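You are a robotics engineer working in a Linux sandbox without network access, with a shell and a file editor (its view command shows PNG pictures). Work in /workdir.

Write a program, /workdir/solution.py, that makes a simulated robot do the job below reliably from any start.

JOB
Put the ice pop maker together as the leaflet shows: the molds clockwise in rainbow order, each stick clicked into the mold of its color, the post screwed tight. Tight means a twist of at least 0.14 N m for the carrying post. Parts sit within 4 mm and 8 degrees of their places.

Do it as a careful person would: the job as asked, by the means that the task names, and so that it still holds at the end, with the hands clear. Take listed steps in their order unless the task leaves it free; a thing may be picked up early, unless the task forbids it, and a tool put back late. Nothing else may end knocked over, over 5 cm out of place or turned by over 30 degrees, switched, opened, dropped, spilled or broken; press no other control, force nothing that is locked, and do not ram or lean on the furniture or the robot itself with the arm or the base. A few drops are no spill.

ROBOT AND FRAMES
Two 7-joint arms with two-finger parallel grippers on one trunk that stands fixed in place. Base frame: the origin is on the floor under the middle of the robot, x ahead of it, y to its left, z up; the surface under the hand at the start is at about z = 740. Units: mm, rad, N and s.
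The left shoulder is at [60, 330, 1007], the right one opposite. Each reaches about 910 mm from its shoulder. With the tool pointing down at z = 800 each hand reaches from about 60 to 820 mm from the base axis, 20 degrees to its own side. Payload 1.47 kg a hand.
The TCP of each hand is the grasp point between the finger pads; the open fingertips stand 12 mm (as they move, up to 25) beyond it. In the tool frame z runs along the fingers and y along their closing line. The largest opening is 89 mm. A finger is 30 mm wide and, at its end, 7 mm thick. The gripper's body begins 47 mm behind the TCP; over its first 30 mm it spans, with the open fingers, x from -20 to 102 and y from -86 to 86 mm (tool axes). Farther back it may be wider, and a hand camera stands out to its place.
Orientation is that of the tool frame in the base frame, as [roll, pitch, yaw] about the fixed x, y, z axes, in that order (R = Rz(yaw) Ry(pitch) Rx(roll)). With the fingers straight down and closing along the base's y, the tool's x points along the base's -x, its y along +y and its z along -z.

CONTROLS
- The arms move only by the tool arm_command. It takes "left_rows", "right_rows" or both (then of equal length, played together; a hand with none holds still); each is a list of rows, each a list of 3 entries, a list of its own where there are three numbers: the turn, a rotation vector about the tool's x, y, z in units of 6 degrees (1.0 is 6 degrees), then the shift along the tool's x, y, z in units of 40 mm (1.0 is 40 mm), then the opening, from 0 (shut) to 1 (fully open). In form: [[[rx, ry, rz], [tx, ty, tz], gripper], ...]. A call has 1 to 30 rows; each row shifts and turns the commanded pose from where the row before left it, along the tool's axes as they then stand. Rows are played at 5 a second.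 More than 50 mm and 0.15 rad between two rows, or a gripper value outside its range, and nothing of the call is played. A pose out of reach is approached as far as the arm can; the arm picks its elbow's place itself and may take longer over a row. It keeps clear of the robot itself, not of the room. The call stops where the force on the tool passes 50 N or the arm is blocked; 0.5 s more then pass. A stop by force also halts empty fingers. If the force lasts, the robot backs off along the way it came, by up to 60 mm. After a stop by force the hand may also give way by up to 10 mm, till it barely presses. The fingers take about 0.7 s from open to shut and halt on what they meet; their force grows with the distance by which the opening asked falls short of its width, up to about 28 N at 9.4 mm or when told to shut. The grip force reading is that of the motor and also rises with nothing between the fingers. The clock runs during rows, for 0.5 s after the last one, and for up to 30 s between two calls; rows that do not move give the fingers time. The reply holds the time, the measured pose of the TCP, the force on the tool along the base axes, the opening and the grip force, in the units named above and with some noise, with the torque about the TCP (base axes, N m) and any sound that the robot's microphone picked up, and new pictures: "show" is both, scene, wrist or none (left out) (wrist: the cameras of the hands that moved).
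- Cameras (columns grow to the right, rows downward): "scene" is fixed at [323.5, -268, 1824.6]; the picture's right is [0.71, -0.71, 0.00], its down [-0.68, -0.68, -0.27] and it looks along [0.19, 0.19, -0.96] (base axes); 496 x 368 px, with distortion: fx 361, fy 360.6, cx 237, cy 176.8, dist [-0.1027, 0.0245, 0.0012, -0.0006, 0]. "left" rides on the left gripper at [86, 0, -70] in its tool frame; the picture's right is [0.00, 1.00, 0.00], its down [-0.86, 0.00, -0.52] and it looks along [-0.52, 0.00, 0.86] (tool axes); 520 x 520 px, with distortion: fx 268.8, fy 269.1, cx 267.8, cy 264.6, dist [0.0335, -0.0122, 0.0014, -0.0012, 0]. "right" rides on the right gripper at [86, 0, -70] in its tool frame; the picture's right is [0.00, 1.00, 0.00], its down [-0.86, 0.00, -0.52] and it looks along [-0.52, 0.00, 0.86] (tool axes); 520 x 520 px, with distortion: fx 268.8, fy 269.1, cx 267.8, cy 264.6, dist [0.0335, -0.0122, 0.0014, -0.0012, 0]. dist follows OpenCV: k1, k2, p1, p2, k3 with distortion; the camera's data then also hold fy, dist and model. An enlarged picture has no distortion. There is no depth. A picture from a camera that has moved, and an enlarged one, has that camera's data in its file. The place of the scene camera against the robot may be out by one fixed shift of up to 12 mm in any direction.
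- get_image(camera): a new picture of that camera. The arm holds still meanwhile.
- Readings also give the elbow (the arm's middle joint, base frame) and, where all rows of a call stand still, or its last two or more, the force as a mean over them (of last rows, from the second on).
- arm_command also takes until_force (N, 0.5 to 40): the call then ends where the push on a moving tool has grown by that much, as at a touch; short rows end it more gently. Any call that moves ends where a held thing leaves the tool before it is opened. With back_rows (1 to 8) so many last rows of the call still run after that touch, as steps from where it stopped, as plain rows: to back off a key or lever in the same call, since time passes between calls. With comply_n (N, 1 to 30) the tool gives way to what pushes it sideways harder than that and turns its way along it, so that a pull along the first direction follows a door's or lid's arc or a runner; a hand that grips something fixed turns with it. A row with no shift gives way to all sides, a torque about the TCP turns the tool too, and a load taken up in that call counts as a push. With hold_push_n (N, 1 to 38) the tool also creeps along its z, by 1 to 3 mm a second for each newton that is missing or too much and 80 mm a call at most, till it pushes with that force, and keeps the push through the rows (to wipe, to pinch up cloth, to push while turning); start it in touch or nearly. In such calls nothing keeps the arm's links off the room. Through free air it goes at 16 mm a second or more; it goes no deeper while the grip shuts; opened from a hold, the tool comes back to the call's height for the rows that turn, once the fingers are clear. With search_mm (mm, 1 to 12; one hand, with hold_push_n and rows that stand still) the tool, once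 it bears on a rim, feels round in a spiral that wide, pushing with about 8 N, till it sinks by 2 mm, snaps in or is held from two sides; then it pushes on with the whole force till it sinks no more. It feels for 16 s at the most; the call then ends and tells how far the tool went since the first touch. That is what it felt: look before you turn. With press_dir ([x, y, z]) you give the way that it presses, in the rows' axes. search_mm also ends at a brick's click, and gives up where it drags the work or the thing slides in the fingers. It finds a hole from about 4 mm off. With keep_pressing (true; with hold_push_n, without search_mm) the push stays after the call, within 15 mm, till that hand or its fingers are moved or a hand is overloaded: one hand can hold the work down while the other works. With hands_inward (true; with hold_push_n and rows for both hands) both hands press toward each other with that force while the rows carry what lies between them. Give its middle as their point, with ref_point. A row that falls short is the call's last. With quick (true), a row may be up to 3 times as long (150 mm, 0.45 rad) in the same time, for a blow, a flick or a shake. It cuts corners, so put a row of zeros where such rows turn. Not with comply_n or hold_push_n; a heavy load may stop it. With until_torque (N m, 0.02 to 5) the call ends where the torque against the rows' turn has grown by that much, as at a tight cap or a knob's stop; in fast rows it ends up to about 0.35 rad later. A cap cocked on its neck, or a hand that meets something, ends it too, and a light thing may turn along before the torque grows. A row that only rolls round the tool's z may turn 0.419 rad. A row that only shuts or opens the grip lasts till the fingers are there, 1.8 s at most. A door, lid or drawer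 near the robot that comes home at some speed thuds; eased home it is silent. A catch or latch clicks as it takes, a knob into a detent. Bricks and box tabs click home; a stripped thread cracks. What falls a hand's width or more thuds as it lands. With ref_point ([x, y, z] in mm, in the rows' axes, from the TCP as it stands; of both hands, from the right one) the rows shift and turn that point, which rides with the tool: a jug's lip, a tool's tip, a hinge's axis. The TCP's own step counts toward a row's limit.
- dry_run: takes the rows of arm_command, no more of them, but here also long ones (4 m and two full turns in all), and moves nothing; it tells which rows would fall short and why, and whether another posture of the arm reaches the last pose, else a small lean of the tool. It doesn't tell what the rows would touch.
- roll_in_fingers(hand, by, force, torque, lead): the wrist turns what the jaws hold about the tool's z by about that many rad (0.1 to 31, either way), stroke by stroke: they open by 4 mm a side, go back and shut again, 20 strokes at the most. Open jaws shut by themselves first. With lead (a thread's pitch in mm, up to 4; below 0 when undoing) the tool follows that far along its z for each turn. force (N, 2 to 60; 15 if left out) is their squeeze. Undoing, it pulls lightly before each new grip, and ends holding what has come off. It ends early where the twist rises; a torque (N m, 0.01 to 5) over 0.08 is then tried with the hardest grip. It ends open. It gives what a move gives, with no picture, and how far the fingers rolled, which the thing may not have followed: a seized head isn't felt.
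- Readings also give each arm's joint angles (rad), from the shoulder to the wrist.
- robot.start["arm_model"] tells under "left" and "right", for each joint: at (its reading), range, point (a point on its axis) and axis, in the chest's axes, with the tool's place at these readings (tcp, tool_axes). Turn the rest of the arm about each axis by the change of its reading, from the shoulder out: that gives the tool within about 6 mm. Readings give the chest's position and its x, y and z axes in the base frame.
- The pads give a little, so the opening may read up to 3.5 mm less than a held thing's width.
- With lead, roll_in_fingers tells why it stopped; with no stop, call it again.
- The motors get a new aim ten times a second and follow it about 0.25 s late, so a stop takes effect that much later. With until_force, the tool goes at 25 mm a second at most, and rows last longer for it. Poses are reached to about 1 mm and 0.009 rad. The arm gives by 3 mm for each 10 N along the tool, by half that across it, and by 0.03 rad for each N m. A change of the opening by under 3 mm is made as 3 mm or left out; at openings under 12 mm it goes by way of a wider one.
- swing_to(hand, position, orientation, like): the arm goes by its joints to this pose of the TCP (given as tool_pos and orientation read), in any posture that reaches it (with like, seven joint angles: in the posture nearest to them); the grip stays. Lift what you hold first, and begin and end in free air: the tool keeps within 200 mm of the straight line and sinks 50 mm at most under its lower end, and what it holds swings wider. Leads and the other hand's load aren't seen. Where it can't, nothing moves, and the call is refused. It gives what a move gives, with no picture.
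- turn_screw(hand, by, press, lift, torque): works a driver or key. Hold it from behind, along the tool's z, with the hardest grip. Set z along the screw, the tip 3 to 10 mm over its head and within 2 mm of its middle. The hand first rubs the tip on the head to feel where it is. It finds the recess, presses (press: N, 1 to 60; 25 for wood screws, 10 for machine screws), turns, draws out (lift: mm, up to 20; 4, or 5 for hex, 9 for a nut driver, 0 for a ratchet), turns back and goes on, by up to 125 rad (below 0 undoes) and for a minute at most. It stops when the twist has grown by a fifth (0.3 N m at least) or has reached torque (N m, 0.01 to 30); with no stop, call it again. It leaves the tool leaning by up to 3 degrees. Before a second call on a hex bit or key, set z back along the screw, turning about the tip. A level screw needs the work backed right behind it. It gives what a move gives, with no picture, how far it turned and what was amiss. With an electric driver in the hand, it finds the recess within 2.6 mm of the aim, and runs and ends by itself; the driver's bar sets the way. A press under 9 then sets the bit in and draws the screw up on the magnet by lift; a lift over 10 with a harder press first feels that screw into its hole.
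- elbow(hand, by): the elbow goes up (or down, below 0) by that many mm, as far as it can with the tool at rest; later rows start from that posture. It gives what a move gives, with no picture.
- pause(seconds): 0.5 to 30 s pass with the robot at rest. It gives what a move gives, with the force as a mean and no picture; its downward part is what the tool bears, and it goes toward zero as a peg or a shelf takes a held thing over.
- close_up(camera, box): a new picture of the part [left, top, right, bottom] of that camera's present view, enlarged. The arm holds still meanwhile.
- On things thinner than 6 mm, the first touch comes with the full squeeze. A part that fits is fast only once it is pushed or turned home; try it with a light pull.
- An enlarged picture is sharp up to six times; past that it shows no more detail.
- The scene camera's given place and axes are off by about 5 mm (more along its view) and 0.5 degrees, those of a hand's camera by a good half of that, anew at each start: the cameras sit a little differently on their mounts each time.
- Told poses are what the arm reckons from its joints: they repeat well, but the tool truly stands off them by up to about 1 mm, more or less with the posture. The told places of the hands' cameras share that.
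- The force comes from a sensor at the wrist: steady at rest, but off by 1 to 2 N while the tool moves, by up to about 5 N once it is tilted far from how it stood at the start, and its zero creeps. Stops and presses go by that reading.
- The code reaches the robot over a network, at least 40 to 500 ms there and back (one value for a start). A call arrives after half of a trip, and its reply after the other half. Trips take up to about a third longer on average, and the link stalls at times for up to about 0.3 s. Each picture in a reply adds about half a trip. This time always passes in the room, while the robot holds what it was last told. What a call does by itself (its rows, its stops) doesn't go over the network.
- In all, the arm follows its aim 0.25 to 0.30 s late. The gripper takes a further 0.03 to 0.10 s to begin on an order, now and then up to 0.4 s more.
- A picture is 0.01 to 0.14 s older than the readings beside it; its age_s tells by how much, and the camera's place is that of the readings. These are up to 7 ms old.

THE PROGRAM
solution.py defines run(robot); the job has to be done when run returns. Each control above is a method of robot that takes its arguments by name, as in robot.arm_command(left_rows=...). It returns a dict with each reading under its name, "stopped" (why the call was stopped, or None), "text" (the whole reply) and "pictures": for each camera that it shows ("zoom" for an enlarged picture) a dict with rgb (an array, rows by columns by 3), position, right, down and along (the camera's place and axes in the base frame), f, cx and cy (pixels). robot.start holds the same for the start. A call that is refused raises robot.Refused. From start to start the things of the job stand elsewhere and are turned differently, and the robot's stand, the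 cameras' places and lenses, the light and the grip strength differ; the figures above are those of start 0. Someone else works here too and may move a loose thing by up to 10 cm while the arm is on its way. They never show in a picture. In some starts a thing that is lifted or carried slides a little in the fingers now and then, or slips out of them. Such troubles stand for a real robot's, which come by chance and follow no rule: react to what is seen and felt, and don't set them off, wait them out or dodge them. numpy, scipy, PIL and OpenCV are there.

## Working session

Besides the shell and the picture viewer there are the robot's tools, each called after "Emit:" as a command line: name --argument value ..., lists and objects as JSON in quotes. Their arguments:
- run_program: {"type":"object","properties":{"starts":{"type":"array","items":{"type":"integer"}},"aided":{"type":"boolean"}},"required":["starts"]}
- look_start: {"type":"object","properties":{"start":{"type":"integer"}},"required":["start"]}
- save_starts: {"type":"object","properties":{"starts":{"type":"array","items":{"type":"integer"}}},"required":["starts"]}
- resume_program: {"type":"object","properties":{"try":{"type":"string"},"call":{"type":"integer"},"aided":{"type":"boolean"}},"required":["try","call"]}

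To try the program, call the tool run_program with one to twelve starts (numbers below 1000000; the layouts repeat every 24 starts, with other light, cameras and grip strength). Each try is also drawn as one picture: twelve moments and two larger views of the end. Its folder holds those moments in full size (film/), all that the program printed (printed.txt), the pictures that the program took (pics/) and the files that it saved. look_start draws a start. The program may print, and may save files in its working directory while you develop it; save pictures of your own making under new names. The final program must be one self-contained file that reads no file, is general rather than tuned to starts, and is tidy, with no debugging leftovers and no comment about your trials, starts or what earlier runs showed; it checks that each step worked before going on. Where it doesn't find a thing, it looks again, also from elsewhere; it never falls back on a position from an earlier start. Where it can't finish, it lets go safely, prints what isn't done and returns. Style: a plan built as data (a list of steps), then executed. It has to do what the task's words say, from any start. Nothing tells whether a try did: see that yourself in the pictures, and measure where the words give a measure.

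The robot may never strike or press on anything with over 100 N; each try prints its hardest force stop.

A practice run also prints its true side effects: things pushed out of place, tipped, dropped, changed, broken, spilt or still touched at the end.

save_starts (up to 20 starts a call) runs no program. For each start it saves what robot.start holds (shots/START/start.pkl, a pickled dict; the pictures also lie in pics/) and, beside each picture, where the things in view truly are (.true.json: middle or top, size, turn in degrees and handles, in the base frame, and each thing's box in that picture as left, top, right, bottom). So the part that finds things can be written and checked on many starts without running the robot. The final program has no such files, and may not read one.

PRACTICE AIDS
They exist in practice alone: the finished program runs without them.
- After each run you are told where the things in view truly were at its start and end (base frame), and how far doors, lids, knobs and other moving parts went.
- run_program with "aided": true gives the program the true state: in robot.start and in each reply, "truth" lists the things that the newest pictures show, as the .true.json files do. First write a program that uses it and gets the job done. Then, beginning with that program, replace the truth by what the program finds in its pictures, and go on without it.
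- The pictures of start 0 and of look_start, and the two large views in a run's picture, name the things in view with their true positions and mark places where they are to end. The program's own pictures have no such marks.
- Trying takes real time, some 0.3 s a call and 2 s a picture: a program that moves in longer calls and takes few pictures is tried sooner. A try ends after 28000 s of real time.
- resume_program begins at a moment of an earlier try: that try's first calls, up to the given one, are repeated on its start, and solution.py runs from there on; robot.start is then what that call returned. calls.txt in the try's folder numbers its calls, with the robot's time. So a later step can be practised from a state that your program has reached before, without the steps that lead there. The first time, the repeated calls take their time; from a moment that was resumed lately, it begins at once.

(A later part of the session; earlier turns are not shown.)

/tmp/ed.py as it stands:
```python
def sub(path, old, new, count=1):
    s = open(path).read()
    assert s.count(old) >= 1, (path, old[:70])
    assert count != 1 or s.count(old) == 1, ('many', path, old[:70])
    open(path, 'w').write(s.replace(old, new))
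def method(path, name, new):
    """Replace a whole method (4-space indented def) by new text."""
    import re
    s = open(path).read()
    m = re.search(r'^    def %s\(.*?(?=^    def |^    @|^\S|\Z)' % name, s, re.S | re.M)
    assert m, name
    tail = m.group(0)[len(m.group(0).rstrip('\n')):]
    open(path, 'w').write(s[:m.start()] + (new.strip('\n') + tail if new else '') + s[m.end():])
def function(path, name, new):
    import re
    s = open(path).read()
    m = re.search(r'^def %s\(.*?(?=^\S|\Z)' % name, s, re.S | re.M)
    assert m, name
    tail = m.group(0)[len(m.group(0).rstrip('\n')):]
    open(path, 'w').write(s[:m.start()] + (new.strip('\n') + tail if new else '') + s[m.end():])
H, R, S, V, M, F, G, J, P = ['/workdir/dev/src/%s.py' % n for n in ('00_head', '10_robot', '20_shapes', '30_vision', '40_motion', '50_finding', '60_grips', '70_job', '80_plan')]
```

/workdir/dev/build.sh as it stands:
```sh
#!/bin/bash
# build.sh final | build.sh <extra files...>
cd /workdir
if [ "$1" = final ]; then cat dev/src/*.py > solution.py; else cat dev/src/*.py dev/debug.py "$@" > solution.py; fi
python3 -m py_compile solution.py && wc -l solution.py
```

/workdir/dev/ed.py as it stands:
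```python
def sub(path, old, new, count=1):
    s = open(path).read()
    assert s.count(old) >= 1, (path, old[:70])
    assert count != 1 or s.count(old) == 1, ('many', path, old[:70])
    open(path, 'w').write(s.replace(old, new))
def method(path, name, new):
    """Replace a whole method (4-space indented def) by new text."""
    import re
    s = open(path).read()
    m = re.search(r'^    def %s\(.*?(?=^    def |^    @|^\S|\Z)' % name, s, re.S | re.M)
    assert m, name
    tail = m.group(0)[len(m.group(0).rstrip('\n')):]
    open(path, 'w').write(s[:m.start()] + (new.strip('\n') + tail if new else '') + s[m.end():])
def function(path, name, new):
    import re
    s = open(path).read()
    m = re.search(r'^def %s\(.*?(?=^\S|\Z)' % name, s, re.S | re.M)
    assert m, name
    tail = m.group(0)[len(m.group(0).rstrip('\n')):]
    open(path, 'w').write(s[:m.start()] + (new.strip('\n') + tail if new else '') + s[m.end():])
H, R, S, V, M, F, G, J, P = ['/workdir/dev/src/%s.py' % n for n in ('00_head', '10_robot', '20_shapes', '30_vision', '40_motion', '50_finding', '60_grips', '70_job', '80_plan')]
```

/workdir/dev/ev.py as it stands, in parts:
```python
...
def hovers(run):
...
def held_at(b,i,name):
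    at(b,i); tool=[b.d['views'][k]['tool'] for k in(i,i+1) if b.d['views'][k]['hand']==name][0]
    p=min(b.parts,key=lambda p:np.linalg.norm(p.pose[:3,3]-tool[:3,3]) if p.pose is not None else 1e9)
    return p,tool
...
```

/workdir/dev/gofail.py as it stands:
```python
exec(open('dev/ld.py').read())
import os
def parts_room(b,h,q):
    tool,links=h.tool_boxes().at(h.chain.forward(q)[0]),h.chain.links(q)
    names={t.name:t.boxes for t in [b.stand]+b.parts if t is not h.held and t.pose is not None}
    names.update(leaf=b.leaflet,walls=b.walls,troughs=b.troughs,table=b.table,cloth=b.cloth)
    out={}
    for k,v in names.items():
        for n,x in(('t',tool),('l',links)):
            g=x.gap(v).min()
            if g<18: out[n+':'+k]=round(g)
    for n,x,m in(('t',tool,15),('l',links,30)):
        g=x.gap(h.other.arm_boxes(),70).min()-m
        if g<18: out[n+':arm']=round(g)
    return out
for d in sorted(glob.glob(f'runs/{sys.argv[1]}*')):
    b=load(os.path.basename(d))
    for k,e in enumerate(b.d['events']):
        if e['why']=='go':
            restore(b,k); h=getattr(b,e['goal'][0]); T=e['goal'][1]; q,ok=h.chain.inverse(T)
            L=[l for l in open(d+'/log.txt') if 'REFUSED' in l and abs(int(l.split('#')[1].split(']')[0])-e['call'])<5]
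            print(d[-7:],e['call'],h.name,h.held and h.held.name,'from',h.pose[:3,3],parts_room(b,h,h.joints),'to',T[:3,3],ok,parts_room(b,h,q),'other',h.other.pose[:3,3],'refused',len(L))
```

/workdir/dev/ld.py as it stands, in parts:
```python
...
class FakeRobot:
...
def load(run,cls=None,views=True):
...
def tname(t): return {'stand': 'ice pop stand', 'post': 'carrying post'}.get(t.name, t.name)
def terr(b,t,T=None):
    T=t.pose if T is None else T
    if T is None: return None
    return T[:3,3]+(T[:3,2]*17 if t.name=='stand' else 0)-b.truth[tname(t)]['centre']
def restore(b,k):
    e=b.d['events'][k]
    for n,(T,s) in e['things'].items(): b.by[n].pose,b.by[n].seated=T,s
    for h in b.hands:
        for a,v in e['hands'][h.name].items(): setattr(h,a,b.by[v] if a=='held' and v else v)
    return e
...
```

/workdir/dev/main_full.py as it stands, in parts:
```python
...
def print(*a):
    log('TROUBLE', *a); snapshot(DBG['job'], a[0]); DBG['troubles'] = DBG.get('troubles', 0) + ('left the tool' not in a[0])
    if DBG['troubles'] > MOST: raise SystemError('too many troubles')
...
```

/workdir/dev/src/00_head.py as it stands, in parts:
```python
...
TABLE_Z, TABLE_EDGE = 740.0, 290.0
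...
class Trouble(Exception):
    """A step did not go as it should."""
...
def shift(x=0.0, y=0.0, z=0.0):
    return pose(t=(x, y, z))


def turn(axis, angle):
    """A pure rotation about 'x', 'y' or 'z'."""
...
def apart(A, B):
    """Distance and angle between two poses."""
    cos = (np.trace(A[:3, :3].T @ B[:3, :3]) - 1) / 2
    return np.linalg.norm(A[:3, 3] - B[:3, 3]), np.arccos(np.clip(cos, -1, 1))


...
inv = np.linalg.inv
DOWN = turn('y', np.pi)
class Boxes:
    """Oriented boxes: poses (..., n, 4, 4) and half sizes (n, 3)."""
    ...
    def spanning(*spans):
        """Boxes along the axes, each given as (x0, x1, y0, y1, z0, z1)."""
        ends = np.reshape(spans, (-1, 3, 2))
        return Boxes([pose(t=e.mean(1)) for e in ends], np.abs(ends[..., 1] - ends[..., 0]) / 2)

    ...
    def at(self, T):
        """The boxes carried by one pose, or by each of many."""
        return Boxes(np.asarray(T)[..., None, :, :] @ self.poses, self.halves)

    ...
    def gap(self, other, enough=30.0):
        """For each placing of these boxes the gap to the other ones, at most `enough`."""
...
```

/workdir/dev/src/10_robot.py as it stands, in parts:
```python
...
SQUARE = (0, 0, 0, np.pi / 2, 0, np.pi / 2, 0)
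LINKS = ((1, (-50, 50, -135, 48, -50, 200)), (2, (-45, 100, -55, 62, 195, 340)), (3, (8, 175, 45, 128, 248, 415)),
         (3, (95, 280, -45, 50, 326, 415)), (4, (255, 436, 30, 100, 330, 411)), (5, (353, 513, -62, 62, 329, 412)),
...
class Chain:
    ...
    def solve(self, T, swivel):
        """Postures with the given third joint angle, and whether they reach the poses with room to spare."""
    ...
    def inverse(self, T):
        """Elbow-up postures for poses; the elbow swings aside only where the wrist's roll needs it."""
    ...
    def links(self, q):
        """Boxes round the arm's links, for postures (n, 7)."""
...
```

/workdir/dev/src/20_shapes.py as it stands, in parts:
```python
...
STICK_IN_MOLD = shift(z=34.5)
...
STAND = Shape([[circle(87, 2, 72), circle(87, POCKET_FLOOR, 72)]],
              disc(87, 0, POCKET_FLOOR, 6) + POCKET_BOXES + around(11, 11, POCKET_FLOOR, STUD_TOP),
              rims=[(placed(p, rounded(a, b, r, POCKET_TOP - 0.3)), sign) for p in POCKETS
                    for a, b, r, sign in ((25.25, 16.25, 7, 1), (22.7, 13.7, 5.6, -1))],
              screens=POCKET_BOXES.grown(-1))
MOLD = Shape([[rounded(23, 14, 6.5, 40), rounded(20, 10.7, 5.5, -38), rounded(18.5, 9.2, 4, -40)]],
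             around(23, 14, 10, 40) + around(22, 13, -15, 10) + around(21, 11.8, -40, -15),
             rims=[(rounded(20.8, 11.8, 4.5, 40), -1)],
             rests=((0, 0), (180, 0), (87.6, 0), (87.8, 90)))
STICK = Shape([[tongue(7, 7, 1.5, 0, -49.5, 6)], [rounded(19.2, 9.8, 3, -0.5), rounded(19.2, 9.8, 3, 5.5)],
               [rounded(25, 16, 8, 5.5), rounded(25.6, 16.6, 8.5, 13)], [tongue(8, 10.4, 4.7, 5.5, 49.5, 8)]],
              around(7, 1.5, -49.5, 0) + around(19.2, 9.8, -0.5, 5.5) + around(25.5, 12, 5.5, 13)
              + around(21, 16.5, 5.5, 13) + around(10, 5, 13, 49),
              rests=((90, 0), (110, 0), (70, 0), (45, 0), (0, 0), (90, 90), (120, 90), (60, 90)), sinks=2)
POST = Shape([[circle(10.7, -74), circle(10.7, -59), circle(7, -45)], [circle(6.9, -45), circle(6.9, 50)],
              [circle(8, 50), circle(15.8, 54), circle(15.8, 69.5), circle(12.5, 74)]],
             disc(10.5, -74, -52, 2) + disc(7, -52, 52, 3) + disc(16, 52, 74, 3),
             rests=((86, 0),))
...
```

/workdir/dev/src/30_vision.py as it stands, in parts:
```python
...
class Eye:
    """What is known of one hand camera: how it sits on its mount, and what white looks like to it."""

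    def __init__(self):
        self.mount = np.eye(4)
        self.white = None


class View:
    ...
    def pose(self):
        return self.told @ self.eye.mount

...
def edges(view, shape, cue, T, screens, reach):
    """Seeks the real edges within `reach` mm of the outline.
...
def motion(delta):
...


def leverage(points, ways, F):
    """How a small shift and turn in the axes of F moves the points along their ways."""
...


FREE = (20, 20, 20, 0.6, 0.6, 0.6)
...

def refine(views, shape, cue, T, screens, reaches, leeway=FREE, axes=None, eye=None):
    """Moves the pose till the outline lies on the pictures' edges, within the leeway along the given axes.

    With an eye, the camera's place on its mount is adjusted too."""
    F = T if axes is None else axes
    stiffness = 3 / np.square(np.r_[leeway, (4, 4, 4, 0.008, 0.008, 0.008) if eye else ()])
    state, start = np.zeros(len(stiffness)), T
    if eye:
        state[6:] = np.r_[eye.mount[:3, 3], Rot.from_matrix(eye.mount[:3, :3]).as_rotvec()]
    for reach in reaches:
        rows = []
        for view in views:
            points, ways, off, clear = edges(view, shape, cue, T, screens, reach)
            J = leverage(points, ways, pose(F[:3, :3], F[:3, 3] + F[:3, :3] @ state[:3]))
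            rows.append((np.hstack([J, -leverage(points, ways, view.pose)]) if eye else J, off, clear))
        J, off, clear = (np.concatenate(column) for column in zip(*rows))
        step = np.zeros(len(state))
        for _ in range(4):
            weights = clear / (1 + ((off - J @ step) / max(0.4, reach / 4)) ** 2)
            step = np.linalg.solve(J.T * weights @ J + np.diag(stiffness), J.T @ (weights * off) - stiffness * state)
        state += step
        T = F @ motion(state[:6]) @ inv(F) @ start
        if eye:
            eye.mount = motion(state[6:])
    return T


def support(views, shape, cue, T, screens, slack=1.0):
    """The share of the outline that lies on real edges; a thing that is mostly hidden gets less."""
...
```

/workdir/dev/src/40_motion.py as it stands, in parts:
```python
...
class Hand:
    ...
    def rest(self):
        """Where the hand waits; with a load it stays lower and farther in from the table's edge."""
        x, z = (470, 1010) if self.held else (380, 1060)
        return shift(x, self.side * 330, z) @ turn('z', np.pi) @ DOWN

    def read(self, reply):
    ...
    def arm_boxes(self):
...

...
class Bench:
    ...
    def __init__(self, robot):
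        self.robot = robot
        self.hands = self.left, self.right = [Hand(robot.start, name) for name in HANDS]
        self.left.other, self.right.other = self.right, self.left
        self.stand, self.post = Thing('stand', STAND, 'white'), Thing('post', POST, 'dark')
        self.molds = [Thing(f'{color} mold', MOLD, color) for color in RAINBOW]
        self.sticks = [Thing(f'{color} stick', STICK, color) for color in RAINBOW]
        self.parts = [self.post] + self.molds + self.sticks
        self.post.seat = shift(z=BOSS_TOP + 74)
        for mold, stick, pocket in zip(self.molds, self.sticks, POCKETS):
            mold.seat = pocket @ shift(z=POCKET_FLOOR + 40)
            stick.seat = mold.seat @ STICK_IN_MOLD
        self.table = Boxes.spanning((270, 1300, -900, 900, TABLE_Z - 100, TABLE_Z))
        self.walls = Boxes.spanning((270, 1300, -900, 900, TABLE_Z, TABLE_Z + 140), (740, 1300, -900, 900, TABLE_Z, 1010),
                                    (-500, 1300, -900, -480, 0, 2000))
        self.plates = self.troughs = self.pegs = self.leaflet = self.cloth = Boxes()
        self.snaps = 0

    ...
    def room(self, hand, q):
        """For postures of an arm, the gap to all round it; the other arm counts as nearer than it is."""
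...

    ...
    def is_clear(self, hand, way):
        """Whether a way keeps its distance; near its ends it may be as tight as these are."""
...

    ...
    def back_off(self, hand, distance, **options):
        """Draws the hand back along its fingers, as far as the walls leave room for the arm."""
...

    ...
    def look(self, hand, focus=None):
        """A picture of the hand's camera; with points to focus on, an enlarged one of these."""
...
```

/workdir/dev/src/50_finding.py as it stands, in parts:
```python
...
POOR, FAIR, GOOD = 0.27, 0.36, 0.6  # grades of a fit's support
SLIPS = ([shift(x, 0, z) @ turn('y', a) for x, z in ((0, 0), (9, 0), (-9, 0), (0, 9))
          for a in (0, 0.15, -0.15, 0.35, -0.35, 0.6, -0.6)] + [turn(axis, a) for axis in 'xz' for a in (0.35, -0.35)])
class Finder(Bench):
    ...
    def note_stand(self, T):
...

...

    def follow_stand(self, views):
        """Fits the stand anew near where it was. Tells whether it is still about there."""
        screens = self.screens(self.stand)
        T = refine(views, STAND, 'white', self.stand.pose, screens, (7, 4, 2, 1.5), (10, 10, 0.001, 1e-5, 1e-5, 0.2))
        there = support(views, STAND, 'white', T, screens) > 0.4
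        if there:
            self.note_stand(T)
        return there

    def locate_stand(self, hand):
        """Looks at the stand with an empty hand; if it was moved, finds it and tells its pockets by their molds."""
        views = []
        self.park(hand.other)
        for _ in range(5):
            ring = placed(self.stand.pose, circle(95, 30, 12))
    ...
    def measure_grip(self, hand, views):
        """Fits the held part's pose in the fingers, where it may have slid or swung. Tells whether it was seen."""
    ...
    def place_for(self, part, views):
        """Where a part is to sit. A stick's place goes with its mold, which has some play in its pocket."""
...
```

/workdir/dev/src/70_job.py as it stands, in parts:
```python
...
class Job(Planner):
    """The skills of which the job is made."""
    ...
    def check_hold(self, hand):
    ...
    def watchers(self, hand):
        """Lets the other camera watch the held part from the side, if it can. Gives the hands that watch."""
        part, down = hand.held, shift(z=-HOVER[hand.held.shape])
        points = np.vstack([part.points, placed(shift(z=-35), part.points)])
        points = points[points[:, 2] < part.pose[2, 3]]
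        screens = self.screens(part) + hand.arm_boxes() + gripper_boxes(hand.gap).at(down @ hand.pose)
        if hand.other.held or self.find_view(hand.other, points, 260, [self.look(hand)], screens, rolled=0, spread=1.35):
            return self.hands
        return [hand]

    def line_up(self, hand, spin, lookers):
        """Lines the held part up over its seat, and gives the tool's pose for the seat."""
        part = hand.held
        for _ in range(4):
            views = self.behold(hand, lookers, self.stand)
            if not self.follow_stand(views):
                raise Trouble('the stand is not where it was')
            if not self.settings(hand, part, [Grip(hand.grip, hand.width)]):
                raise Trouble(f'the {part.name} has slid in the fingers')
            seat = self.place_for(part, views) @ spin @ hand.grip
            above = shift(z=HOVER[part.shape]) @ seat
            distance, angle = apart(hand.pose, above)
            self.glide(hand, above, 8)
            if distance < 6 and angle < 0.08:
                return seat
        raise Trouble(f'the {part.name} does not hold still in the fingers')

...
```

```bash
cd /workdir && cat dev/ev.py; grep -B2 FELT runs/01[5689]*/log.txt | grep -v "^--" | cut -c6-175 | grep -v "stopped arm" 
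```

```text
exec(open('dev/ld.py').read())
import re,os
def at(b,i):
    for n,T in b.d['views'][i]['things'].items(): b.by[n].pose=T
def hovers(run):
    L=open(f'runs/{run}/log.txt').read().split('\n'); out=[]; last=-9
    for k,l in enumerate(L):
        m=re.search(r'grip (\w+) \[(\d+), (\d+)\]',l)
        if m and 'stand True' in L[k+1]:
            i=int(m[2])
            if i>last+2: out.append((m[1],i,int(m[3])))
            last=i
    return out
def recal(b,leeway,joint=False):
    for h,ids in((b.right,range(8,12)),(b.left,range(12,16))):
        V=[b.view(i) for i in ids]; h.eye.mount=np.eye(4)
        _,T=find_stand(V,Boxes()); T[2,3]=TABLE_Z; T=shift(*T[:3,3])@turn('z',yaw_of(T))
        T=refine(V,STAND,'white',T,Boxes(),(6,4,3,2,1.5),leeway,eye=h.eye)
def held_at(b,i,name):
    at(b,i); tool=[b.d['views'][k]['tool'] for k in(i,i+1) if b.d['views'][k]['hand']==name][0]
    p=min(b.parts,key=lambda p:np.linalg.norm(p.pose[:3,3]-tool[:3,3]) if p.pose is not None else 1e9)
    return p,tool
def evaluate(b,run,verbose=False):
    rows=[]
    for name,i,j in hovers(run):
        h=getattr(b,name); p,tool=held_at(b,i,name); V=[b.view(i),b.view(j)]
        b.truth={**V[0].info['truth'],**V[1].info['truth']}
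        b.stand.pose=b.stand.pose.copy(); dz=TABLE_Z-b.stand.pose[2,3]
        for q in b.parts: q.seated= q.pose is not None and apart(q.pose,b.stand.pose@q.seat)[0]<0.5
        b.note_stand(shift(z=dz*PIN)@b.stand.pose)
        h.pose,h.held,h.width=tool,p,{MOLD:46,STICK:20.5,POST:31.6}[p.shape]
        b.measure_grip(h,V); b.follow_stand(V); place=b.place_for(p,V); h.held=None
        try:
            ref=terr(b,b.molds[b.sticks.index(p)],place@inv(STICK_IN_MOLD)) if p in b.sticks else terr(b,b.stand)
            e=terr(b,p); t=b.truth[tname(p)]
        except KeyError: continue
        tilt=np.degrees(np.arccos(p.pose[2,2]))-t['tilt']
        rows.append((p.shape is STICK,*(e-ref),tilt))
        if verbose: print(run,i,p.name,e,ref,'%.1f'%tilt)
    return rows
if __name__=='__main__':
  for PIN,leeway in((0,None),(1,(30,30,0.001,1e-5,1e-5,0.5))):
    A=[]
    for d in sorted(glob.glob(f'runs/{sys.argv[1]}*')):
        run=os.path.basename(d); b=load(run)
        if leeway: recal(b,leeway)
        r=np.array(evaluate(b,run)); A.append(r)
        print(run,[h.eye.mount[:3,3] for h in b.hands],'mean',r[:,1:].mean(0),'max',np.abs(r[:,1:]).max(0))
    A=np.vstack(A)
    for s in(0,1): r=A[A[:,0]==s]; print('stick' if s else 'other',len(r),'rms',np.sqrt((r[:,1:]**2).mean(0)).round(2).tolist())
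015_start4/log.txt-[ 798 #357] lowered 6.6 [-1.3 -0.1  0.5]
015_start4/log.txt:[ 816 #358] FELT 0.8 [-0.9  3.3  7.9] [ 3.  -0.5  5.8] [ 1.8 -0.5 -0.1] time: 816.0
016_start5/log.txt-[ 546 #246] lowered 24.9 [ 0.4 -0.5 -0.5]
016_start5/log.txt:[ 550 #247] FELT 1.2 [ 0.6 -0.4  0. ] [-0.8 -0.6 23.7] [ 0.8 -0.4  0.2] time: 549.6
016_start5/log.txt-[1070 #573] lowered 6.1 [0.4 0.1 0.9]
016_start5/log.txt:[1087 #574] FELT 5.6 [-0.1  0.6  7.3] [1.  0.7 0.5] [ 0.2 -0.1  1.2] time: 1087.0
016_start5/log.txt-[1118 #590] lowered 5.9 [0.2 0.1 1.1]
016_start5/log.txt:[1135 #591] FELT 5.5 [-0.1 -0.1  7.5] [ 0.2 -0.4  0.4] [0.2 0.3 1. ] time: 1134.8
016_start7/log.txt-[1133 #592] lowered 5.1 [0.1 0.  1. ]
016_start7/log.txt:[1150 #593] FELT 3.2 [1.8 0.8 6.7] [-1.7 -0.7  1.8] [-0.1  0.3 -0.2] time: 1150.4
019_start16/log.txt-[ 968 #540] lowered 7.5 [-0.1 -0.2  0.8]
019_start16/log.txt:[ 985 #541] FELT 2.1 [-3.   0.7  8.1] [-1.1  0.8  5.5] [ 0.1  0.7 -0.6] time: 985.0
019_start20/log.txt-[ 659 #258] lowered 29.3 [-0.4  0.1 -1.2]
019_start20/log.txt:[ 664 #259] FELT 2.9 [-0.8  0.6 -0.3] [-0.6  2.  26.3] [ 0.1  0.4 -0.4] time: 664.2
019_start20/log.txt-[ 749 #302] lowered 28.2 [-0.5  0.  -0.9]
019_start20/log.txt:[ 768 #303] FELT 2.7 [ 1.  -4.6  8. ] [ 1.7 -1.1 25.5] [-0.7  0.1 -0.3] time: 768.2
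019_start20/log.txt-[1305 #560] lowered 5.2 [-0.4 -0.8  0. ]
019_start20/log.txt:[1323 #561] FELT 2.3 [ 0.2 -1.1  6.6] [ 0.7 -2.4  3. ] [ 0.1 -0.3 -0.2] time: 1322.8
019_start20/log.txt-[1454 #623] lowered 9.9 [-1.3 -0.7  1.3]
019_start20/log.txt:[1464 #624] FELT 3.6 [-1.3 -0.6  1.5] [ 0.5 -5.3  6.3] [0.6 0.9 0.2] time: 1463.9
```

```bash
cd /workdir && cat > dev/e1.py <<'EOF'
exec(open('dev/ed.py').read())
function(V, 'refine', '''
def refine(views, shape, cue, T, screens, reaches, leeway=FREE, axes=None, eye=None):
    """Moves the pose till the outline lies on the pictures' edges, within the leeway along the given axes.

    With an eye, that camera's place on its mount is adjusted too, within its own leeway."""
    F = T if axes is None else axes
    stiffness = 3 / np.square(np.r_[leeway, eye.leeway if eye else ()])
    state, start, mount = np.zeros(len(stiffness)), T, eye and eye.mount
    for reach in reaches:
        rows = []
        for view in views:
            points, ways, off, clear = edges(view, shape, cue, T, screens, reach)
            J = leverage(points, ways, pose(F[:3, :3], F[:3, 3] + F[:3, :3] @ state[:3]))
            if eye:
                J = np.hstack([J, -leverage(points, ways, view.pose) * (view.eye is eye)])
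            rows.append((J, off, clear))
        J, off, clear = (np.concatenate(column) for column in zip(*rows))
        step = np.zeros(len(state))
        for _ in range(4):
            weights = clear / (1 + ((off - J @ step) / max(0.4, reach / 4)) ** 2)
            step = np.linalg.solve(J.T * weights @ J + np.diag(stiffness), J.T @ (weights * off) - stiffness * state)
        state += step
        T = F @ motion(state[:6]) @ inv(F) @ start
        if eye:
            eye.mount = mount @ motion(state[6:])
    return T
''')
sub(V, '''    """What is known of one hand camera: how it sits on its mount, and what white looks like to it."""

    def __init__(self):
        self.mount = np.eye(4)
        self.white = None
''', '''    """What is known of one hand camera: how it sits on its mount, how well, and what white looks like to it."""

    def __init__(self, mount=np.eye(4), leeway=(4, 4, 4, 0.008, 0.008, 0.008), white=None):
        self.mount, self.leeway, self.white = mount, leeway, white
''')
method(F, 'follow_stand', '''
    def follow_stand(self, views):
        """Fits the stand anew near where it was. Tells whether it is still about there.

        Each arm is a little off in its own way, so a view by the second camera is brought into line with the first."""
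        screens, last, eye = self.screens(self.stand), views[-1], None
        if last.eye is not views[0].eye:
            eye = last.eye = Eye(last.eye.mount, ARM_LEEWAY, last.eye.white)
        T = refine(views, STAND, 'white', self.stand.pose, screens, (7, 4, 3, 2, 1.5), (10, 10, 0.001, 1e-5, 1e-5, 0.2), eye=eye)
        there = support(views, STAND, 'white', T, screens) > 0.4
        if there:
            self.note_stand(T)
        return there
''')
sub(F, "SLIPS = (", "ARM_LEEWAY = (1, 1, 1, 0.001, 0.001, 0.002)\nSLIPS = (")
EOF
python3 dev/e1.py
cat > dev/ev5.py <<'EOF'
__name__='x'; exec(open('dev/ev.py').read()); __name__='__main__'
from multiprocessing import Pool
MODES=eval(sys.argv[2])
def job(run):
    global ARM_LEEWAY
    b=load(run); out=[]
    for name,i,j in hovers(run):
        V=sorted([b.view(i),b.view(j)],key=lambda v:v.hand!=name); eye=V[1].eye; row=[]
        for m in MODES:
            V[1].eye=eye; ARM_LEEWAY=m or (1e-3,)*3+(1e-6,)*3
            h=getattr(b,name); p,tool=held_at(b,i,name)
            b.truth={**V[0].info['truth'],**V[1].info['truth']}
            for q in b.parts: q.seated= q.pose is not None and apart(q.pose,b.stand.pose@q.seat)[0]<0.5
            h.pose,h.held,h.width=tool,p,{MOLD:46,STICK:20.5,POST:31.6}[p.shape]
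            ok=b.follow_stand(V); b.measure_grip(h,V); place=b.place_for(p,V); h.held=None
            try:
                ref=terr(b,b.molds[b.sticks.index(p)],place@inv(STICK_IN_MOLD)) if p in b.sticks else terr(b,b.stand)
                e=terr(b,p); t=b.truth[tname(p)]
            except KeyError: continue
            row.append((p.shape is STICK,*(e-ref),np.degrees(np.arccos(p.pose[2,2]))-t['tilt'],support(V,STAND,'white',b.stand.pose,b.screens(b.stand)),support(V,p.shape,p.cue,p.pose,b.screens(p))))
        if row: out.append(row)
    return np.array(out)
runs=[os.path.basename(d) for k in sys.argv[1].split(',') for d in sorted(glob.glob(f'runs/{k}*'))]
with Pool(2) as P: R=P.map(job,runs)
np.set_printoptions(precision=2)
for r,A in zip(runs,R): print(r,np.hypot(A[...,1],A[...,2]).max(0),np.hypot(A[...,1],A[...,2]).mean(0))
A=np.vstack(R)
for k,m in enumerate(MODES):
    print(m)
    for s in(0,1): r=A[A[:,0,0]==s,k]; print('  stick' if s else '  other',len(r),'rms',np.sqrt((r[:,1:]**2).mean(0)),'max',np.abs(r[:,1:5]).max(0),'min',r[:,5:].min(0))
EOF
time python3 dev/ev5.py 019,018 "[None,(1,1,1,.001,.001,.002),(.3,.3,.3,.0003,.0003,.0005),(2,2,2,.004,.004,.004)]"
```

```text
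019_start14 [2.45 1.35 1.64 1.44] [0.84 0.69 0.79 0.74]
019_start15 [0.92 1.02 1.01 1.02] [0.62 0.59 0.57 0.61]
019_start16 [2.1  1.48 1.73 1.42] [1.02 0.74 0.79 0.76]
019_start17 [2.3  3.63 2.92 3.61] [1.05 1.18 1.09 1.34]
019_start18 [2.31 1.47 1.5  1.58] [0.94 0.72 0.8  0.72]
019_start19 [1.36 0.88 1.26 1.  ] [0.79 0.57 0.65 0.64]
019_start20 [4.42 1.32 4.18 1.53] [1.63 0.73 1.51 0.76]
019_start21 [1.38 1.14 1.21 1.19] [0.8  0.67 0.67 0.75]
018_start13 [1.86 1.16 1.47 1.78] [1.05 0.72 0.83 0.84]
018_start8 [1.19 1.23 1.07 1.26] [0.6  0.68 0.61 0.69]
None
  other 71 rms [0.63 0.91 0.74 0.66 0.7  0.71] max [2.12 2.85 2.42 2.4 ] min [0.47 0.55]
  stick 50 rms [0.59 1.02 1.61 1.26 0.58 0.69] max [1.67 4.41 3.85 4.62] min [0.44 0.51]
(1, 1, 1, 0.001, 0.001, 0.002)
  other 71 rms [0.51 0.54 0.43 0.51 0.76 0.73] max [1.29 1.35 1.08 1.27] min [0.65 0.56]
  stick 50 rms [0.63 0.72 0.85 0.73 0.65 0.7 ] max [2.16 2.92 1.83 2.9 ] min [0.54 0.55]
(0.3, 0.3, 0.3, 0.0003, 0.0003, 0.0005)
  other 71 rms [0.57 0.74 0.58 0.59 0.73 0.72] max [1.93 2.36 1.83 2.05] min [0.49 0.56]
  stick 50 rms [0.62 0.94 1.44 1.13 0.61 0.69] max [1.92 4.16 3.66 4.37] min [0.44 0.53]
(2, 2, 2, 0.004, 0.004, 0.004)
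  other 71 rms [0.51 0.59 0.47 0.51 0.77 0.73] max [1.46 1.65 1.54 1.29] min [0.66 0.56]
  stick 50 rms [0.72 0.81 1.17 0.9  0.65 0.7 ] max [2.16 2.89 3.5  2.46] min [0.54 0.55]
real	1m19.231s
user	2m12.700s
sys	0m0.488s
```

```bash
cd /workdir && cat > dev/e1.py <<'EOF'
exec(open('dev/ed.py').read())
method(J, 'behold', '''
    def behold(self, hand, lookers, over_stand=False):
        """Makes sure that the hand still has its part, and sees how it sits in the fingers. Gives the views."""
        self.check_hold(hand)
        focus = np.vstack([hand.held.points, self.stand.points]) if over_stand else hand.held.points
        views = [self.look(looker, focus) for looker in lookers]
        if over_stand and not self.follow_stand(views):
            raise Trouble('the stand is not where it was')
        if not self.measure_grip(hand, views):
            raise Trouble(f'the {hand.held.name} is not seen in the {hand.name} hand')
        return views
''')
sub(J, """            views = self.behold(hand, lookers, self.stand)
            if not self.follow_stand(views):
                raise Trouble('the stand is not where it was')
""", """            views = self.behold(hand, lookers, over_stand=True)
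""")
sub(J, """            return self.hands
        return [hand]
""", """            return [hand, hand.other]
        return [hand]
""")
EOF
python3 dev/e1.py
dev/build.sh dev/main_full.py; cat dev/main_full.py; cat dev/sm.sh
```

```text
2004 solution.py
_run, _Job, _print = run, Job, print
def print(*a):
    log('TROUBLE', *a); snapshot(DBG['job'], a[0]); DBG['troubles'] = DBG.get('troubles', 0) + ('left the tool' not in a[0])
    if DBG['troubles'] > MOST: raise SystemError('too many troubles')
MOST = 7
def Job(robot):
    DBG['job'] = _Job(robot); return DBG['job']
def _survey(s, r, pre):
    log('survey', '; '.join('%s %s' % (p.name, terr(p)[4:]) for p in s.parts))
wrap(Finder, 'survey', _survey)
for _name in ('find_stand', 'find_leaflet', 'find_boards', 'find_table'):
    def _w(f, name):
        def g(*a):
            r = f(*a)
            log(name, r if name == 'find_table' else ['%.2f %s' % (s, T[:2, 3]) for s, T in (r if name == 'find_boards' else [r])]); return r
        return g
    globals()[_name] = _w(globals()[_name], _name)
_glide = Bench.glide
def glide(self, hand, T, *a, **k):
    r = _glide(self, hand, T, *a, **k)
    if 'heard' in r['text']: log(r['text'][r['text'].index('heard'):].split('\n')[0], hand.force)
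    return r
Bench.glide = glide
def run(robot):
    try: _run(robot)
    except SystemError: log('GAVE UP')
    except Exception: _print(traceback.format_exc()[-600:]); log('CRASH', traceback.format_exc()[-1500:])
    log('END', sum(p.done for p in DBG['job'].parts), 'cpu %.0f' % time.process_time(), 'MB', __import__('resource').getrusage(0).ru_maxrss // 1024)
    dump(DBG['job']); open('log.txt', 'w').write('\n'.join(DBG['log']) + '\n')
#!/bin/bash
# sm.sh RUN : short summary of the logs
for d in $(ls -d /workdir/runs/$1_start* | sort -V); do echo "== ${d##*/} $(grep END $d/log.txt)"; grep -E "TROUBLE|CRASH|GAVE|FELT|NO WATCHER|PUT DOWN|Error" $d/log.txt | sed -E 's/TROUBLE (screw|put|click) the ([a-z]+( mold| stick)?)[^:]*:/\2:/; s/the (left|right) arm was stopped.*left the tool.*/SLIP/' | cut -c1-${2:-130}; done
```

Emit:
run_program --starts '[16,19,20,22]' --aided true

```text
start 16: the program ran to its end; ended at 102 s after 51 calls; force stops 0; side effects: none; picture: runs/023_start16/film.png
truly, at the start (base frame, mm): ice pop stand middle [519.0, 91.0, 757.0], turned 83.0 degrees; red mold middle [657.0, 415.0, 789.0], turned -16.0 degrees; orange mold middle [588.0, 462.0, 789.0], turned -24.0 degrees; yellow mold middle [501.0, 358.0, 789.0], turned -170.0 degrees; green mold middle [686.0, 264.0, 789.0], turned -102.0 degrees; blue mold middle [647.0, 350.0, 789.0], turned 137.0 degrees; red stick middle [440.0, -105.0, 757.0], turned 166.0 degrees; orange stick middle [688.0, -112.0, 765.0], turned -32.0 degrees; yellow stick middle [461.0, -207.0, 757.0], turned 98.0 degrees; green stick middle [586.0, -242.0, 765.0], turned -153.0 degrees; blue stick middle [582.0, -142.0, 765.0], turned 14.0 degrees; carrying post middle [701.0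, 466.0, 754.0], turned -76.0 degrees; mold board middle [588.0, 357.0, 750.0], turned -90.0 degrees; stick board middle [588.0, -153.0, 774.0], turned -90.0 degrees
truly, at the end (base frame, mm): ice pop stand middle [519.0, 91.0, 757.0], turned 83.0 degrees; red mold middle [657.0, 415.0, 789.0], turned -16.0 degrees; orange mold middle [588.0, 462.0, 789.0], turned -24.0 degrees; yellow mold middle [501.0, 358.0, 789.0], turned -170.0 degrees; green mold middle [686.0, 264.0, 789.0], turned -102.0 degrees; blue mold middle [647.0, 350.0, 789.0], turned 137.0 degrees; red stick middle [440.0, -105.0, 757.0], turned 166.0 degrees; orange stick middle [688.0, -112.0, 765.0], turned -32.0 degrees; yellow stick middle [461.0, -207.0, 757.0], turned 98.0 degrees; green stick middle [586.0, -242.0, 765.0], turned -153.0 degrees; blue stick middle [582.0, -142.0, 765.0], turned 14.0 degrees; carrying post middle [701.0, 466.0, 754.0], turned -76.0 degrees; stick board middle [588.0, -153.0, 774.0], turned -90.0 degrees; mold board middle [588.0, 357.0, 750.0], turned -90.0 degrees; ice pop leaflet middle [858.0, 41.0, 873.0], turned -96.0 degrees

start 19: the program ran to its end; ended at 49 s after 22 calls; force stops 0; side effects: none; picture: runs/023_start19/film.png
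truly, at the start (base frame, mm): ice pop stand middle [658.0, 106.0, 757.0], turned 66.0 degrees; red mold middle [716.0, 328.0, 789.0], turned 27.0 degrees; orange mold middle [617.0, 382.0, 789.0], turned -112.0 degrees; yellow mold middle [579.0, 325.0, 789.0], turned -175.0 degrees; green mold middle [655.0, 268.0, 789.0], turned -107.0 degrees; blue mold middle [797.0, 419.0, 760.0], turned 98.0 degrees; red stick middle [522.0, -214.0, 765.0], turned -135.0 degrees; orange stick middle [641.0, -185.0, 765.0], turned -15.0 degrees; yellow stick middle [506.0, -142.0, 757.0], turned -102.0 degrees; green stick middle [626.0, -80.0, 765.0], turned -14.0 degrees; blue stick middle [732.0, -247.0, 766.0], turned 169.0 degrees; carrying post middle [693.0, 512.0, 754.0], turned 89.0 degrees; stick board middle [633.0, -181.0, 774.0], turned -87.0 degrees; mold board middle [638.0, 357.0, 750.0], turned -90.0 degrees
truly, at the end (base frame, mm): ice pop stand middle [658.0, 106.0, 757.0], turned 66.0 degrees; red mold middle [716.0, 328.0, 789.0], turned 27.0 degrees; orange mold middle [617.0, 382.0, 789.0], turned -112.0 degrees; yellow mold middle [579.0, 325.0, 789.0], turned -175.0 degrees; green mold middle [655.0, 268.0, 789.0], turned -107.0 degrees; blue mold middle [797.0, 419.0, 760.0], turned 98.0 degrees; red stick middle [522.0, -214.0, 765.0], turned -135.0 degrees; orange stick middle [641.0, -185.0, 765.0], turned -15.0 degrees; yellow stick middle [506.0, -142.0, 757.0], turned -102.0 degrees; green stick middle [626.0, -80.0, 765.0], turned -14.0 degrees; blue stick middle [732.0, -247.0, 766.0], turned 169.0 degrees; carrying post middle [693.0, 512.0, 754.0], turned 89.0 degrees; mold board middle [638.0, 357.0, 750.0], turned -90.0 degrees

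start 20: the program ran to its end; ended at 136 s after 51 calls; force stops 0; side effects: none; picture: runs/023_start20/film.png
truly, at the start (base frame, mm): ice pop stand middle [566.0, 69.0, 757.0], turned 101.0 degrees; red mold middle [792.0, 398.0, 762.0], turned 104.0 degrees; orange mold middle [636.0, 211.0, 789.0], turned -46.0 degrees; yellow mold middle [619.0, 368.0, 789.0], turned 135.0 degrees; green mold middle [776.0, 134.0, 761.0], turned 123.0 degrees; blue mold middle [472.0, 340.0, 752.0], turned 97.0 degrees; red stick middle [496.0, -166.0, 757.0], turned 3.0 degrees; orange stick middle [635.0, -101.0, 765.0], turned 154.0 degrees; yellow stick middle [543.0, -248.0, 765.0], turned 173.0 degrees; green stick middle [736.0, -307.0, 766.0], turned -27.0 degrees; blue stick middle [665.0, -312.0, 765.0], turned -109.0 degrees; carrying post middle [530.0, 270.0, 759.0], turned 91.0 degrees; mold board middle [638.0, 307.0, 750.0], turned -90.0 degrees; stick board middle [638.0, -203.0, 774.0], turned -90.0 degrees
truly, at the end (base frame, mm): ice pop stand middle [566.0, 69.0, 757.0], turned 101.0 degrees; red mold middle [792.0, 398.0, 762.0], turned 104.0 degrees; orange mold middle [636.0, 211.0, 789.0], turned -46.0 degrees; yellow mold middle [619.0, 368.0, 789.0], turned 135.0 degrees; green mold middle [776.0, 134.0, 761.0], turned 123.0 degrees; blue mold middle [472.0, 340.0, 752.0], turned 97.0 degrees; red stick middle [496.0, -166.0, 757.0], turned 3.0 degrees; orange stick middle [635.0, -101.0, 765.0], turned 154.0 degrees; yellow stick middle [543.0, -248.0, 765.0], turned 173.0 degrees; green stick middle [736.0, -307.0, 766.0], turned -27.0 degrees; blue stick middle [665.0, -312.0, 765.0], turned -109.0 degrees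; carrying post middle [530.0, 270.0, 759.0], turned 91.0 degrees; mold board middle [638.0, 307.0, 750.0], turned -90.0 degrees

start 22: the program ran to its end; ended at 131 s after 51 calls; force stops 0; side effects: none; picture: runs/023_start22/film.png
truly, at the start (base frame, mm): ice pop stand middle [585.0, 34.0, 757.0], turned 173.0 degrees; red mold middle [846.0, 358.0, 753.0], turned -90.0 degrees; orange mold middle [667.0, 200.0, 789.0], turned -79.0 degrees; yellow mold middle [581.0, 489.0, 752.0], turned -160.0 degrees; green mold middle [740.0, 131.0, 752.0], turned 173.0 degrees; blue mold middle [600.0, 372.0, 789.0], turned 87.0 degrees; red stick middle [572.0, -228.0, 766.0], turned -21.0 degrees; orange stick middle [808.0, -154.0, 765.0], turned 157.0 degrees; yellow stick middle [638.0, -203.0, 803.0], turned -90.0 degrees; green stick middle [720.0, -347.0, 761.0], turned -90.0 degrees; blue stick middle [800.0, -237.0, 766.0], turned 154.0 degrees; carrying post middle [635.0, 255.0, 758.0], turned -106.0 degrees; stick board middle [688.0, -203.0, 774.0], turned -90.0 degrees
truly, at the end (base frame, mm): ice pop stand middle [585.0, 34.0, 757.0], turned 173.0 degrees; red mold middle [846.0, 358.0, 753.0], turned -90.0 degrees; orange mold middle [667.0, 200.0, 789.0], turned -79.0 degrees; yellow mold middle [581.0, 489.0, 752.0], turned -160.0 degrees; green mold middle [740.0, 131.0, 752.0], turned 173.0 degrees; blue mold middle [600.0, 372.0, 789.0], turned 87.0 degrees; red stick middle [572.0, -228.0, 766.0], turned -21.0 degrees; orange stick middle [808.0, -154.0, 765.0], turned 157.0 degrees; yellow stick middle [638.0, -203.0, 803.0], turned -90.0 degrees; green stick middle [720.0, -347.0, 761.0], turned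 -90.0 degrees; blue stick middle [800.0, -237.0, 766.0], turned 154.0 degrees; carrying post middle [635.0, 255.0, 758.0], turned -106.0 degrees; mold board middle [688.0, 307.0, 750.0], turned -90.0 degrees
```

```bash
cd /workdir && tail -12 runs/023_start16/log.txt | cut -c1-200; echo; cat runs/023_start19/log.txt | cut -c1-200
```

```text
[  29 #20] find_stand ['0.56 [519.3  90.9]']
[  50 #30] find_stand ['0.66 [518.6  92.7]']
[  50 #30] TROUBLE find the things: there is no clear way for the right hand
[  63 #33] TROUBLE find the things: there is no clear way for the right hand
[  70 #36] TROUBLE find the things: there is no clear way for the right hand
[  77 #39] TROUBLE find the things: there is no clear way for the right hand
[  84 #42] TROUBLE find the things: there is no clear way for the right hand
[  90 #45] TROUBLE find the things: there is no clear way for the right hand
[ 102 #51] TROUBLE not done: screw the post tight
[ 102 #51] TROUBLE not done: put the red mold in its pocket
[ 102 #51] GAVE UP
[ 102 #51] END 0 cpu 42 MB 219

[   4 #1] TROUBLE find the things: there is no clear way for the right hand
[  16 #4] TROUBLE find the things: there is no clear way for the right hand
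[  27 #7] TROUBLE find the things: there is no clear way for the right hand
[  33 #10] TROUBLE find the things: there is no clear way for the right hand
[  37 #13] TROUBLE find the things: there is no clear way for the right hand
[  41 #16] TROUBLE find the things: there is no clear way for the right hand
[  49 #22] TROUBLE not done: screw the post tight
[  49 #22] TROUBLE not done: put the red mold in its pocket
[  49 #22] GAVE UP
[  49 #22] END 0 cpu 20 MB 219
```

```bash
cd /workdir && python3 dev/gofail.py 023 | cut -c1-220 | awk 'NR%6==1'; grep -h find_table runs/01[3-9]*/log.txt | awk '{print $NF}' | sort | uniq -c
```

```text
start16 30 right None from [554.5  58.8 951.7] {} to [ 380. -330. 1060.] [ True] {} other [ 380.3  330.3 1060.2] refused 0
start19 1 right None from [ 450.5 -105.1  999.9] {} to [ 380. -330. 1060.] [ True] {} other [ 379.7  330.3 1060.5] refused 0
start20 30 right None from [564.7 -17.1 938.1] {} to [ 380. -330. 1060.] [ True] {} other [ 380.3  329.9 1060. ] refused 0
start22 30 right None from [585.2 -53.8 938.3] {} to [ 380. -330. 1060.] [ True] {} other [ 380.1  330.1 1060.4] refused 0
      2 np.float64(-496.0))
      3 np.float64(-544.0))
      3 np.float64(-548.0))
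      1 np.float64(-592.0))
      5 np.float64(-596.0))
      5 np.float64(-644.0))
      3 np.float64(-648.0))
      4 np.float64(-696.0))
```

```bash
cd /workdir && cat > dev/t8.py <<'EOF'
exec(open('dev/ld.py').read())
src=open('dev/gofail.py').read(); exec(src[src.index('def parts_room'):src.index('for d in')])
np.set_printoptions(precision=2)
for r in ('023_start19','023_start20'):
    b=load(r); e=restore(b,0); h=b.right; T=e['goal'][1]; g=h.chain.inverse(T)[0][0]
    print(h.joints,g)
    for way in b.ways(h,T,g)[:4]:
        q=np.vstack([np.linspace(a,c,10) for a,c in zip(way,way[1:])]); print(len(way),b.room(h,q).round().astype(int).tolist(),parts_room(b,h,q))
EOF
python3 dev/t8.py
```

```text
[ 0.53 -0.08 -0.    2.04 -0.    1.19 -2.62] [ 0.   -0.54  0.    2.27 -0.    1.41  0.  ]
2 [24, 15, 9, 4, 2, 2, 3, 7, 14, 22] {'l:walls': 2}
3 [24, 15, 9, 4, 2, 2, 3, 7, 14, 22, 22, 22, 22, 22, 22, 22, 22, 22, 22, 22] {'l:walls': 2}
3 [24, 24, 24, 24, 24, 24, 24, 24, 24, 24, 24, 16, 9, 4, 2, 2, 4, 7, 14, 22] {'l:walls': 2}
3 [24, 16, 10, 6, 4, 3, 5, 9, 14, 22, 22, 22, 22, 22, 22, 22, 22, 22, 22, 22] {'l:walls': 3}
[ 0.5   0.34 -0.02  1.73  0.3   0.96  1.89] [-0.   -0.54  0.    2.27  0.    1.41 -0.  ]
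2 [30, 30, 30, 30, 21, 15, 11, 12, 15, 22] {'l:walls': 11}
3 [30, 30, 30, 30, 21, 15, 11, 12, 15, 22, 22, 22, 22, 22, 22, 22, 22, 22, 22, 22] {'l:walls': 11}
3 [30, 30, 30, 30, 30, 30, 30, 30, 26, 19, 19, 12, 6, 3, 1, 1, 4, 8, 14, 22] {'l:walls': 1}
3 [30, 30, 30, 30, 30, 30, 30, 30, 30, 30, 30, 22, 15, 9, 6, 5, 6, 9, 15, 22] {'l:walls': 5}
```

```bash
cd /workdir && cat > dev/e1.py <<'EOF'
exec(open('dev/ed.py').read())
sub(R, "(3, (8, 175, 45, 128, 248, 415))", "(3, (8, 175, 45, 122, 248, 415))")
sub(M, "(-500, 1300, -900, -480, 0, 2000))", "(-500, 1300, -900, -495, 0, 2000))")
sub(M, """        x, z = (470, 1010) if self.held else (380, 1060)
        return shift(x, self.side * 330, z) @ turn('z', np.pi) @ DOWN""", """        x, z = (470, 1010) if self.held else (430, 1060)
        return shift(x, self.side * 325, z) @ turn('z', np.pi) @ DOWN""")
EOF
python3 dev/e1.py; cat > dev/t8.py <<'EOF'
exec(open('dev/ld.py').read())
src=open('dev/gofail.py').read(); exec(src[src.index('def parts_room'):src.index('for d in')])
np.set_printoptions(precision=2)
def way(b,h,T):
    g,ok=h.chain.inverse(T)
    if not ok[0]: return None
    for k,w in enumerate(b.ways(h,T,g[0])):
        if b.is_clear(h,w): return k
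def put(h,T): h.joints=h.chain.inverse(T)[0][0]; h.pose=T
for n in range(28):
    s=pickle.load(open(f'shots/{n}/start.pkl','rb')); b=Job(FakeRobot(s)); out=[]
    out.append((way(b,b.right,b.right.rest),way(b,b.left,b.left.rest)))
    r=b.room(b.right,b.right.joints)
    put(b.left,b.left.rest); out.append(way(b,b.right,b.right.rest))
    print(n,out,r.round(),end='; ')
print()
for r in ('019_start16','019_start19'):
    b=load(r); h=b.right; put(b.left,b.left.rest); res=[]
    for i,v in enumerate(b.d['views']):
        if v['hand']=='right' and h.chain.inverse(v['tool'])[1][0]:
            for k,T in v['things'].items(): b.by[k].pose=None
            put(h,v['tool']); g=h.chain.links(h.joints).gap(b.walls,60)[0]
            res.append((i,round(g),way(b,h,h.rest)))
    print(r,len(res),[x for x in res if x[2] is None or x[1]<21])
EOF
time python3 dev/t8.py
```

```text
0 [(0, 0), 0] [-108.]; 1 [(0, 0), 0] [-205.]; 2 [(0, 0), 0] [-114.]; 3 [(0, 0), 0] [-64.]; 4 [(0, 0), 0] [-190.]; 5 [(0, 0), 0] [-36.]; 6 [(0, 0), 0] [-165.]; 7 [(20, 0), 20] [-52.]; 8 [(0, 0), 0] [-113.]; 9 [(0, 0), 0] [-172.]; 10 [(0, 0), 0] [-106.]; 11 [(4, 0), 4] [25.]; 12 [(0, 0), 0] [-36.]; 13 [(0, 0), 0] [4.]; 14 [(0, 0), 0] [-159.]; 15 [(0, 0), 0] [-45.]; 16 [(0, 0), 0] [-3.]; 17 [(0, 0), 0] [-178.]; 18 [(0, 0), 0] [2.]; 19 [(0, 0), 0] [30.]; 20 [(12, 0), 12] [-21.]; 21 [(22, 0), 22] [-41.]; 22 [(0, 0), 0] [-56.]; 23 [(0, 0), 0] [-156.]; 24 [(0, 0), 0] [-102.]; 25 [(0, 0), 0] [-167.]; 26 [(0, 0), 0] [-190.]; 27 [(22, 0), 22] [-58.]; 
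019_start16 67 [(62, 8, 0), (129, 11, 0), (135, 20, 0), (150, 11, 0)]
019_start19 83 [(37, 12, 0), (38, 12, 0), (39, 13, None), (102, 13, 0), (130, 2, 5), (133, -9, 0), (148, 20, 0), (151, 7, 0), (153, 7, 0), (177, -10, 0)]
real	0m12.164s
user	0m11.963s
sys	0m0.239s
```

```bash
cd /workdir && cat > dev/e1.py <<'EOF'
exec(open('dev/ed.py').read())
sub(M, """        self.walls = Boxes.spanning((270, 1300, -900, 900, TABLE_Z, TABLE_Z + 140), (740, 1300, -900, 900, TABLE_Z, 1010),
                                    (-500, 1300, -900, -495, 0, 2000))
""", """        # Till the room is seen, the arms keep high over the table and the right one goes little farther out than it is.
        side = Boxes.spanning((-500, 1300, -1200, -495, 0, 2000))
        self.walls = (Boxes.spanning((270, 1300, -900, 900, TABLE_Z, TABLE_Z + 140), (740, 1300, -900, 900, TABLE_Z, 1010))
                      + side.at(shift(y=min(self.right.arm_boxes().gap(side)[0] + 25, 0))))
""")
EOF
python3 dev/e1.py; cat >> dev/t8.py <<'EOF'
for d in sorted(glob.glob('runs/01[3-9]*/data.pkl')):
    b=load(d.split('/')[1]); j=Job(FakeRobot(b.d['start'])); print(d[5:16],round(j.walls.poses[2,1,3]+j.walls.halves[2,1]),round(b.walls.poses[-1,1,3]+b.walls.halves[-1,1]),end='; ')
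EOF
python3 dev/t8.py
```

```text
0 [(0, 0), 0] [-25.]; 1 [(2, 0), 2] [-25.]; 2 [(0, 0), 0] [-25.]; 3 [(0, 0), 0] [-25.]; 4 [(0, 0), 0] [-25.]; 5 [(0, 0), 0] [-25.]; 6 [(0, 0), 0] [-25.]; 7 [(20, 0), 20] [-25.]; 8 [(0, 0), 0] [-25.]; 9 [(0, 0), 0] [-25.]; 10 [(0, 0), 0] [-25.]; 11 [(4, 0), 4] [25.]; 12 [(0, 0), 0] [-25.]; 13 [(0, 0), 0] [4.]; 14 [(0, 0), 0] [-25.]; 15 [(0, 0), 0] [-25.]; 16 [(0, 0), 0] [-3.]; 17 [(0, 0), 0] [-25.]; 18 [(0, 0), 0] [2.]; 19 [(0, 0), 0] [30.]; 20 [(12, 0), 12] [-21.]; 21 [(22, 0), 22] [-25.]; 22 [(0, 0), 0] [-25.]; 23 [(0, 0), 0] [-25.]; 24 [(0, 0), 0] [-25.]; 25 [(0, 0), 0] [-25.]; 26 [(0, 0), 0] [-25.]; 27 [(22, 0), 22] [-25.]; 
019_start16 67 [(62, 8, 0), (129, 11, 0), (135, 20, 0), (150, 11, 0)]
019_start19 83 [(37, 12, 0), (38, 12, 0), (39, 13, None), (102, 13, 0), (130, 2, 5), (133, -9, 0), (148, 20, 0), (151, 7, 0), (153, 7, 0), (177, -10, 0)]
013_start0/ -578 -648; 013_start1/ -675 -648; 013_start2/ -584 -644; 013_start23 -626 -644; 013_start3/ -534 -592; 013_start5/ -506 -544; 015_start1/ -675 -644; 015_start4/ -660 -696; 016_start10 -576 -596; 016_start11 -495 -544; 016_start12 -506 -548; 016_start5/ -506 -548; 016_start6/ -635 -644; 016_start7/ -522 -596; 016_start8/ -583 -596; 016_start9/ -642 -696; 018_start13 -495 -696; 018_start8/ -583 -596; 019_start14 -629 -644; 019_start15 -515 -548; 019_start16 -495 -496; 019_start17 -648 -696; 019_start18 -495 -648; 019_start19 -495 -496; 019_start20 -495 -544; 019_start21 -511 -596; 
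```

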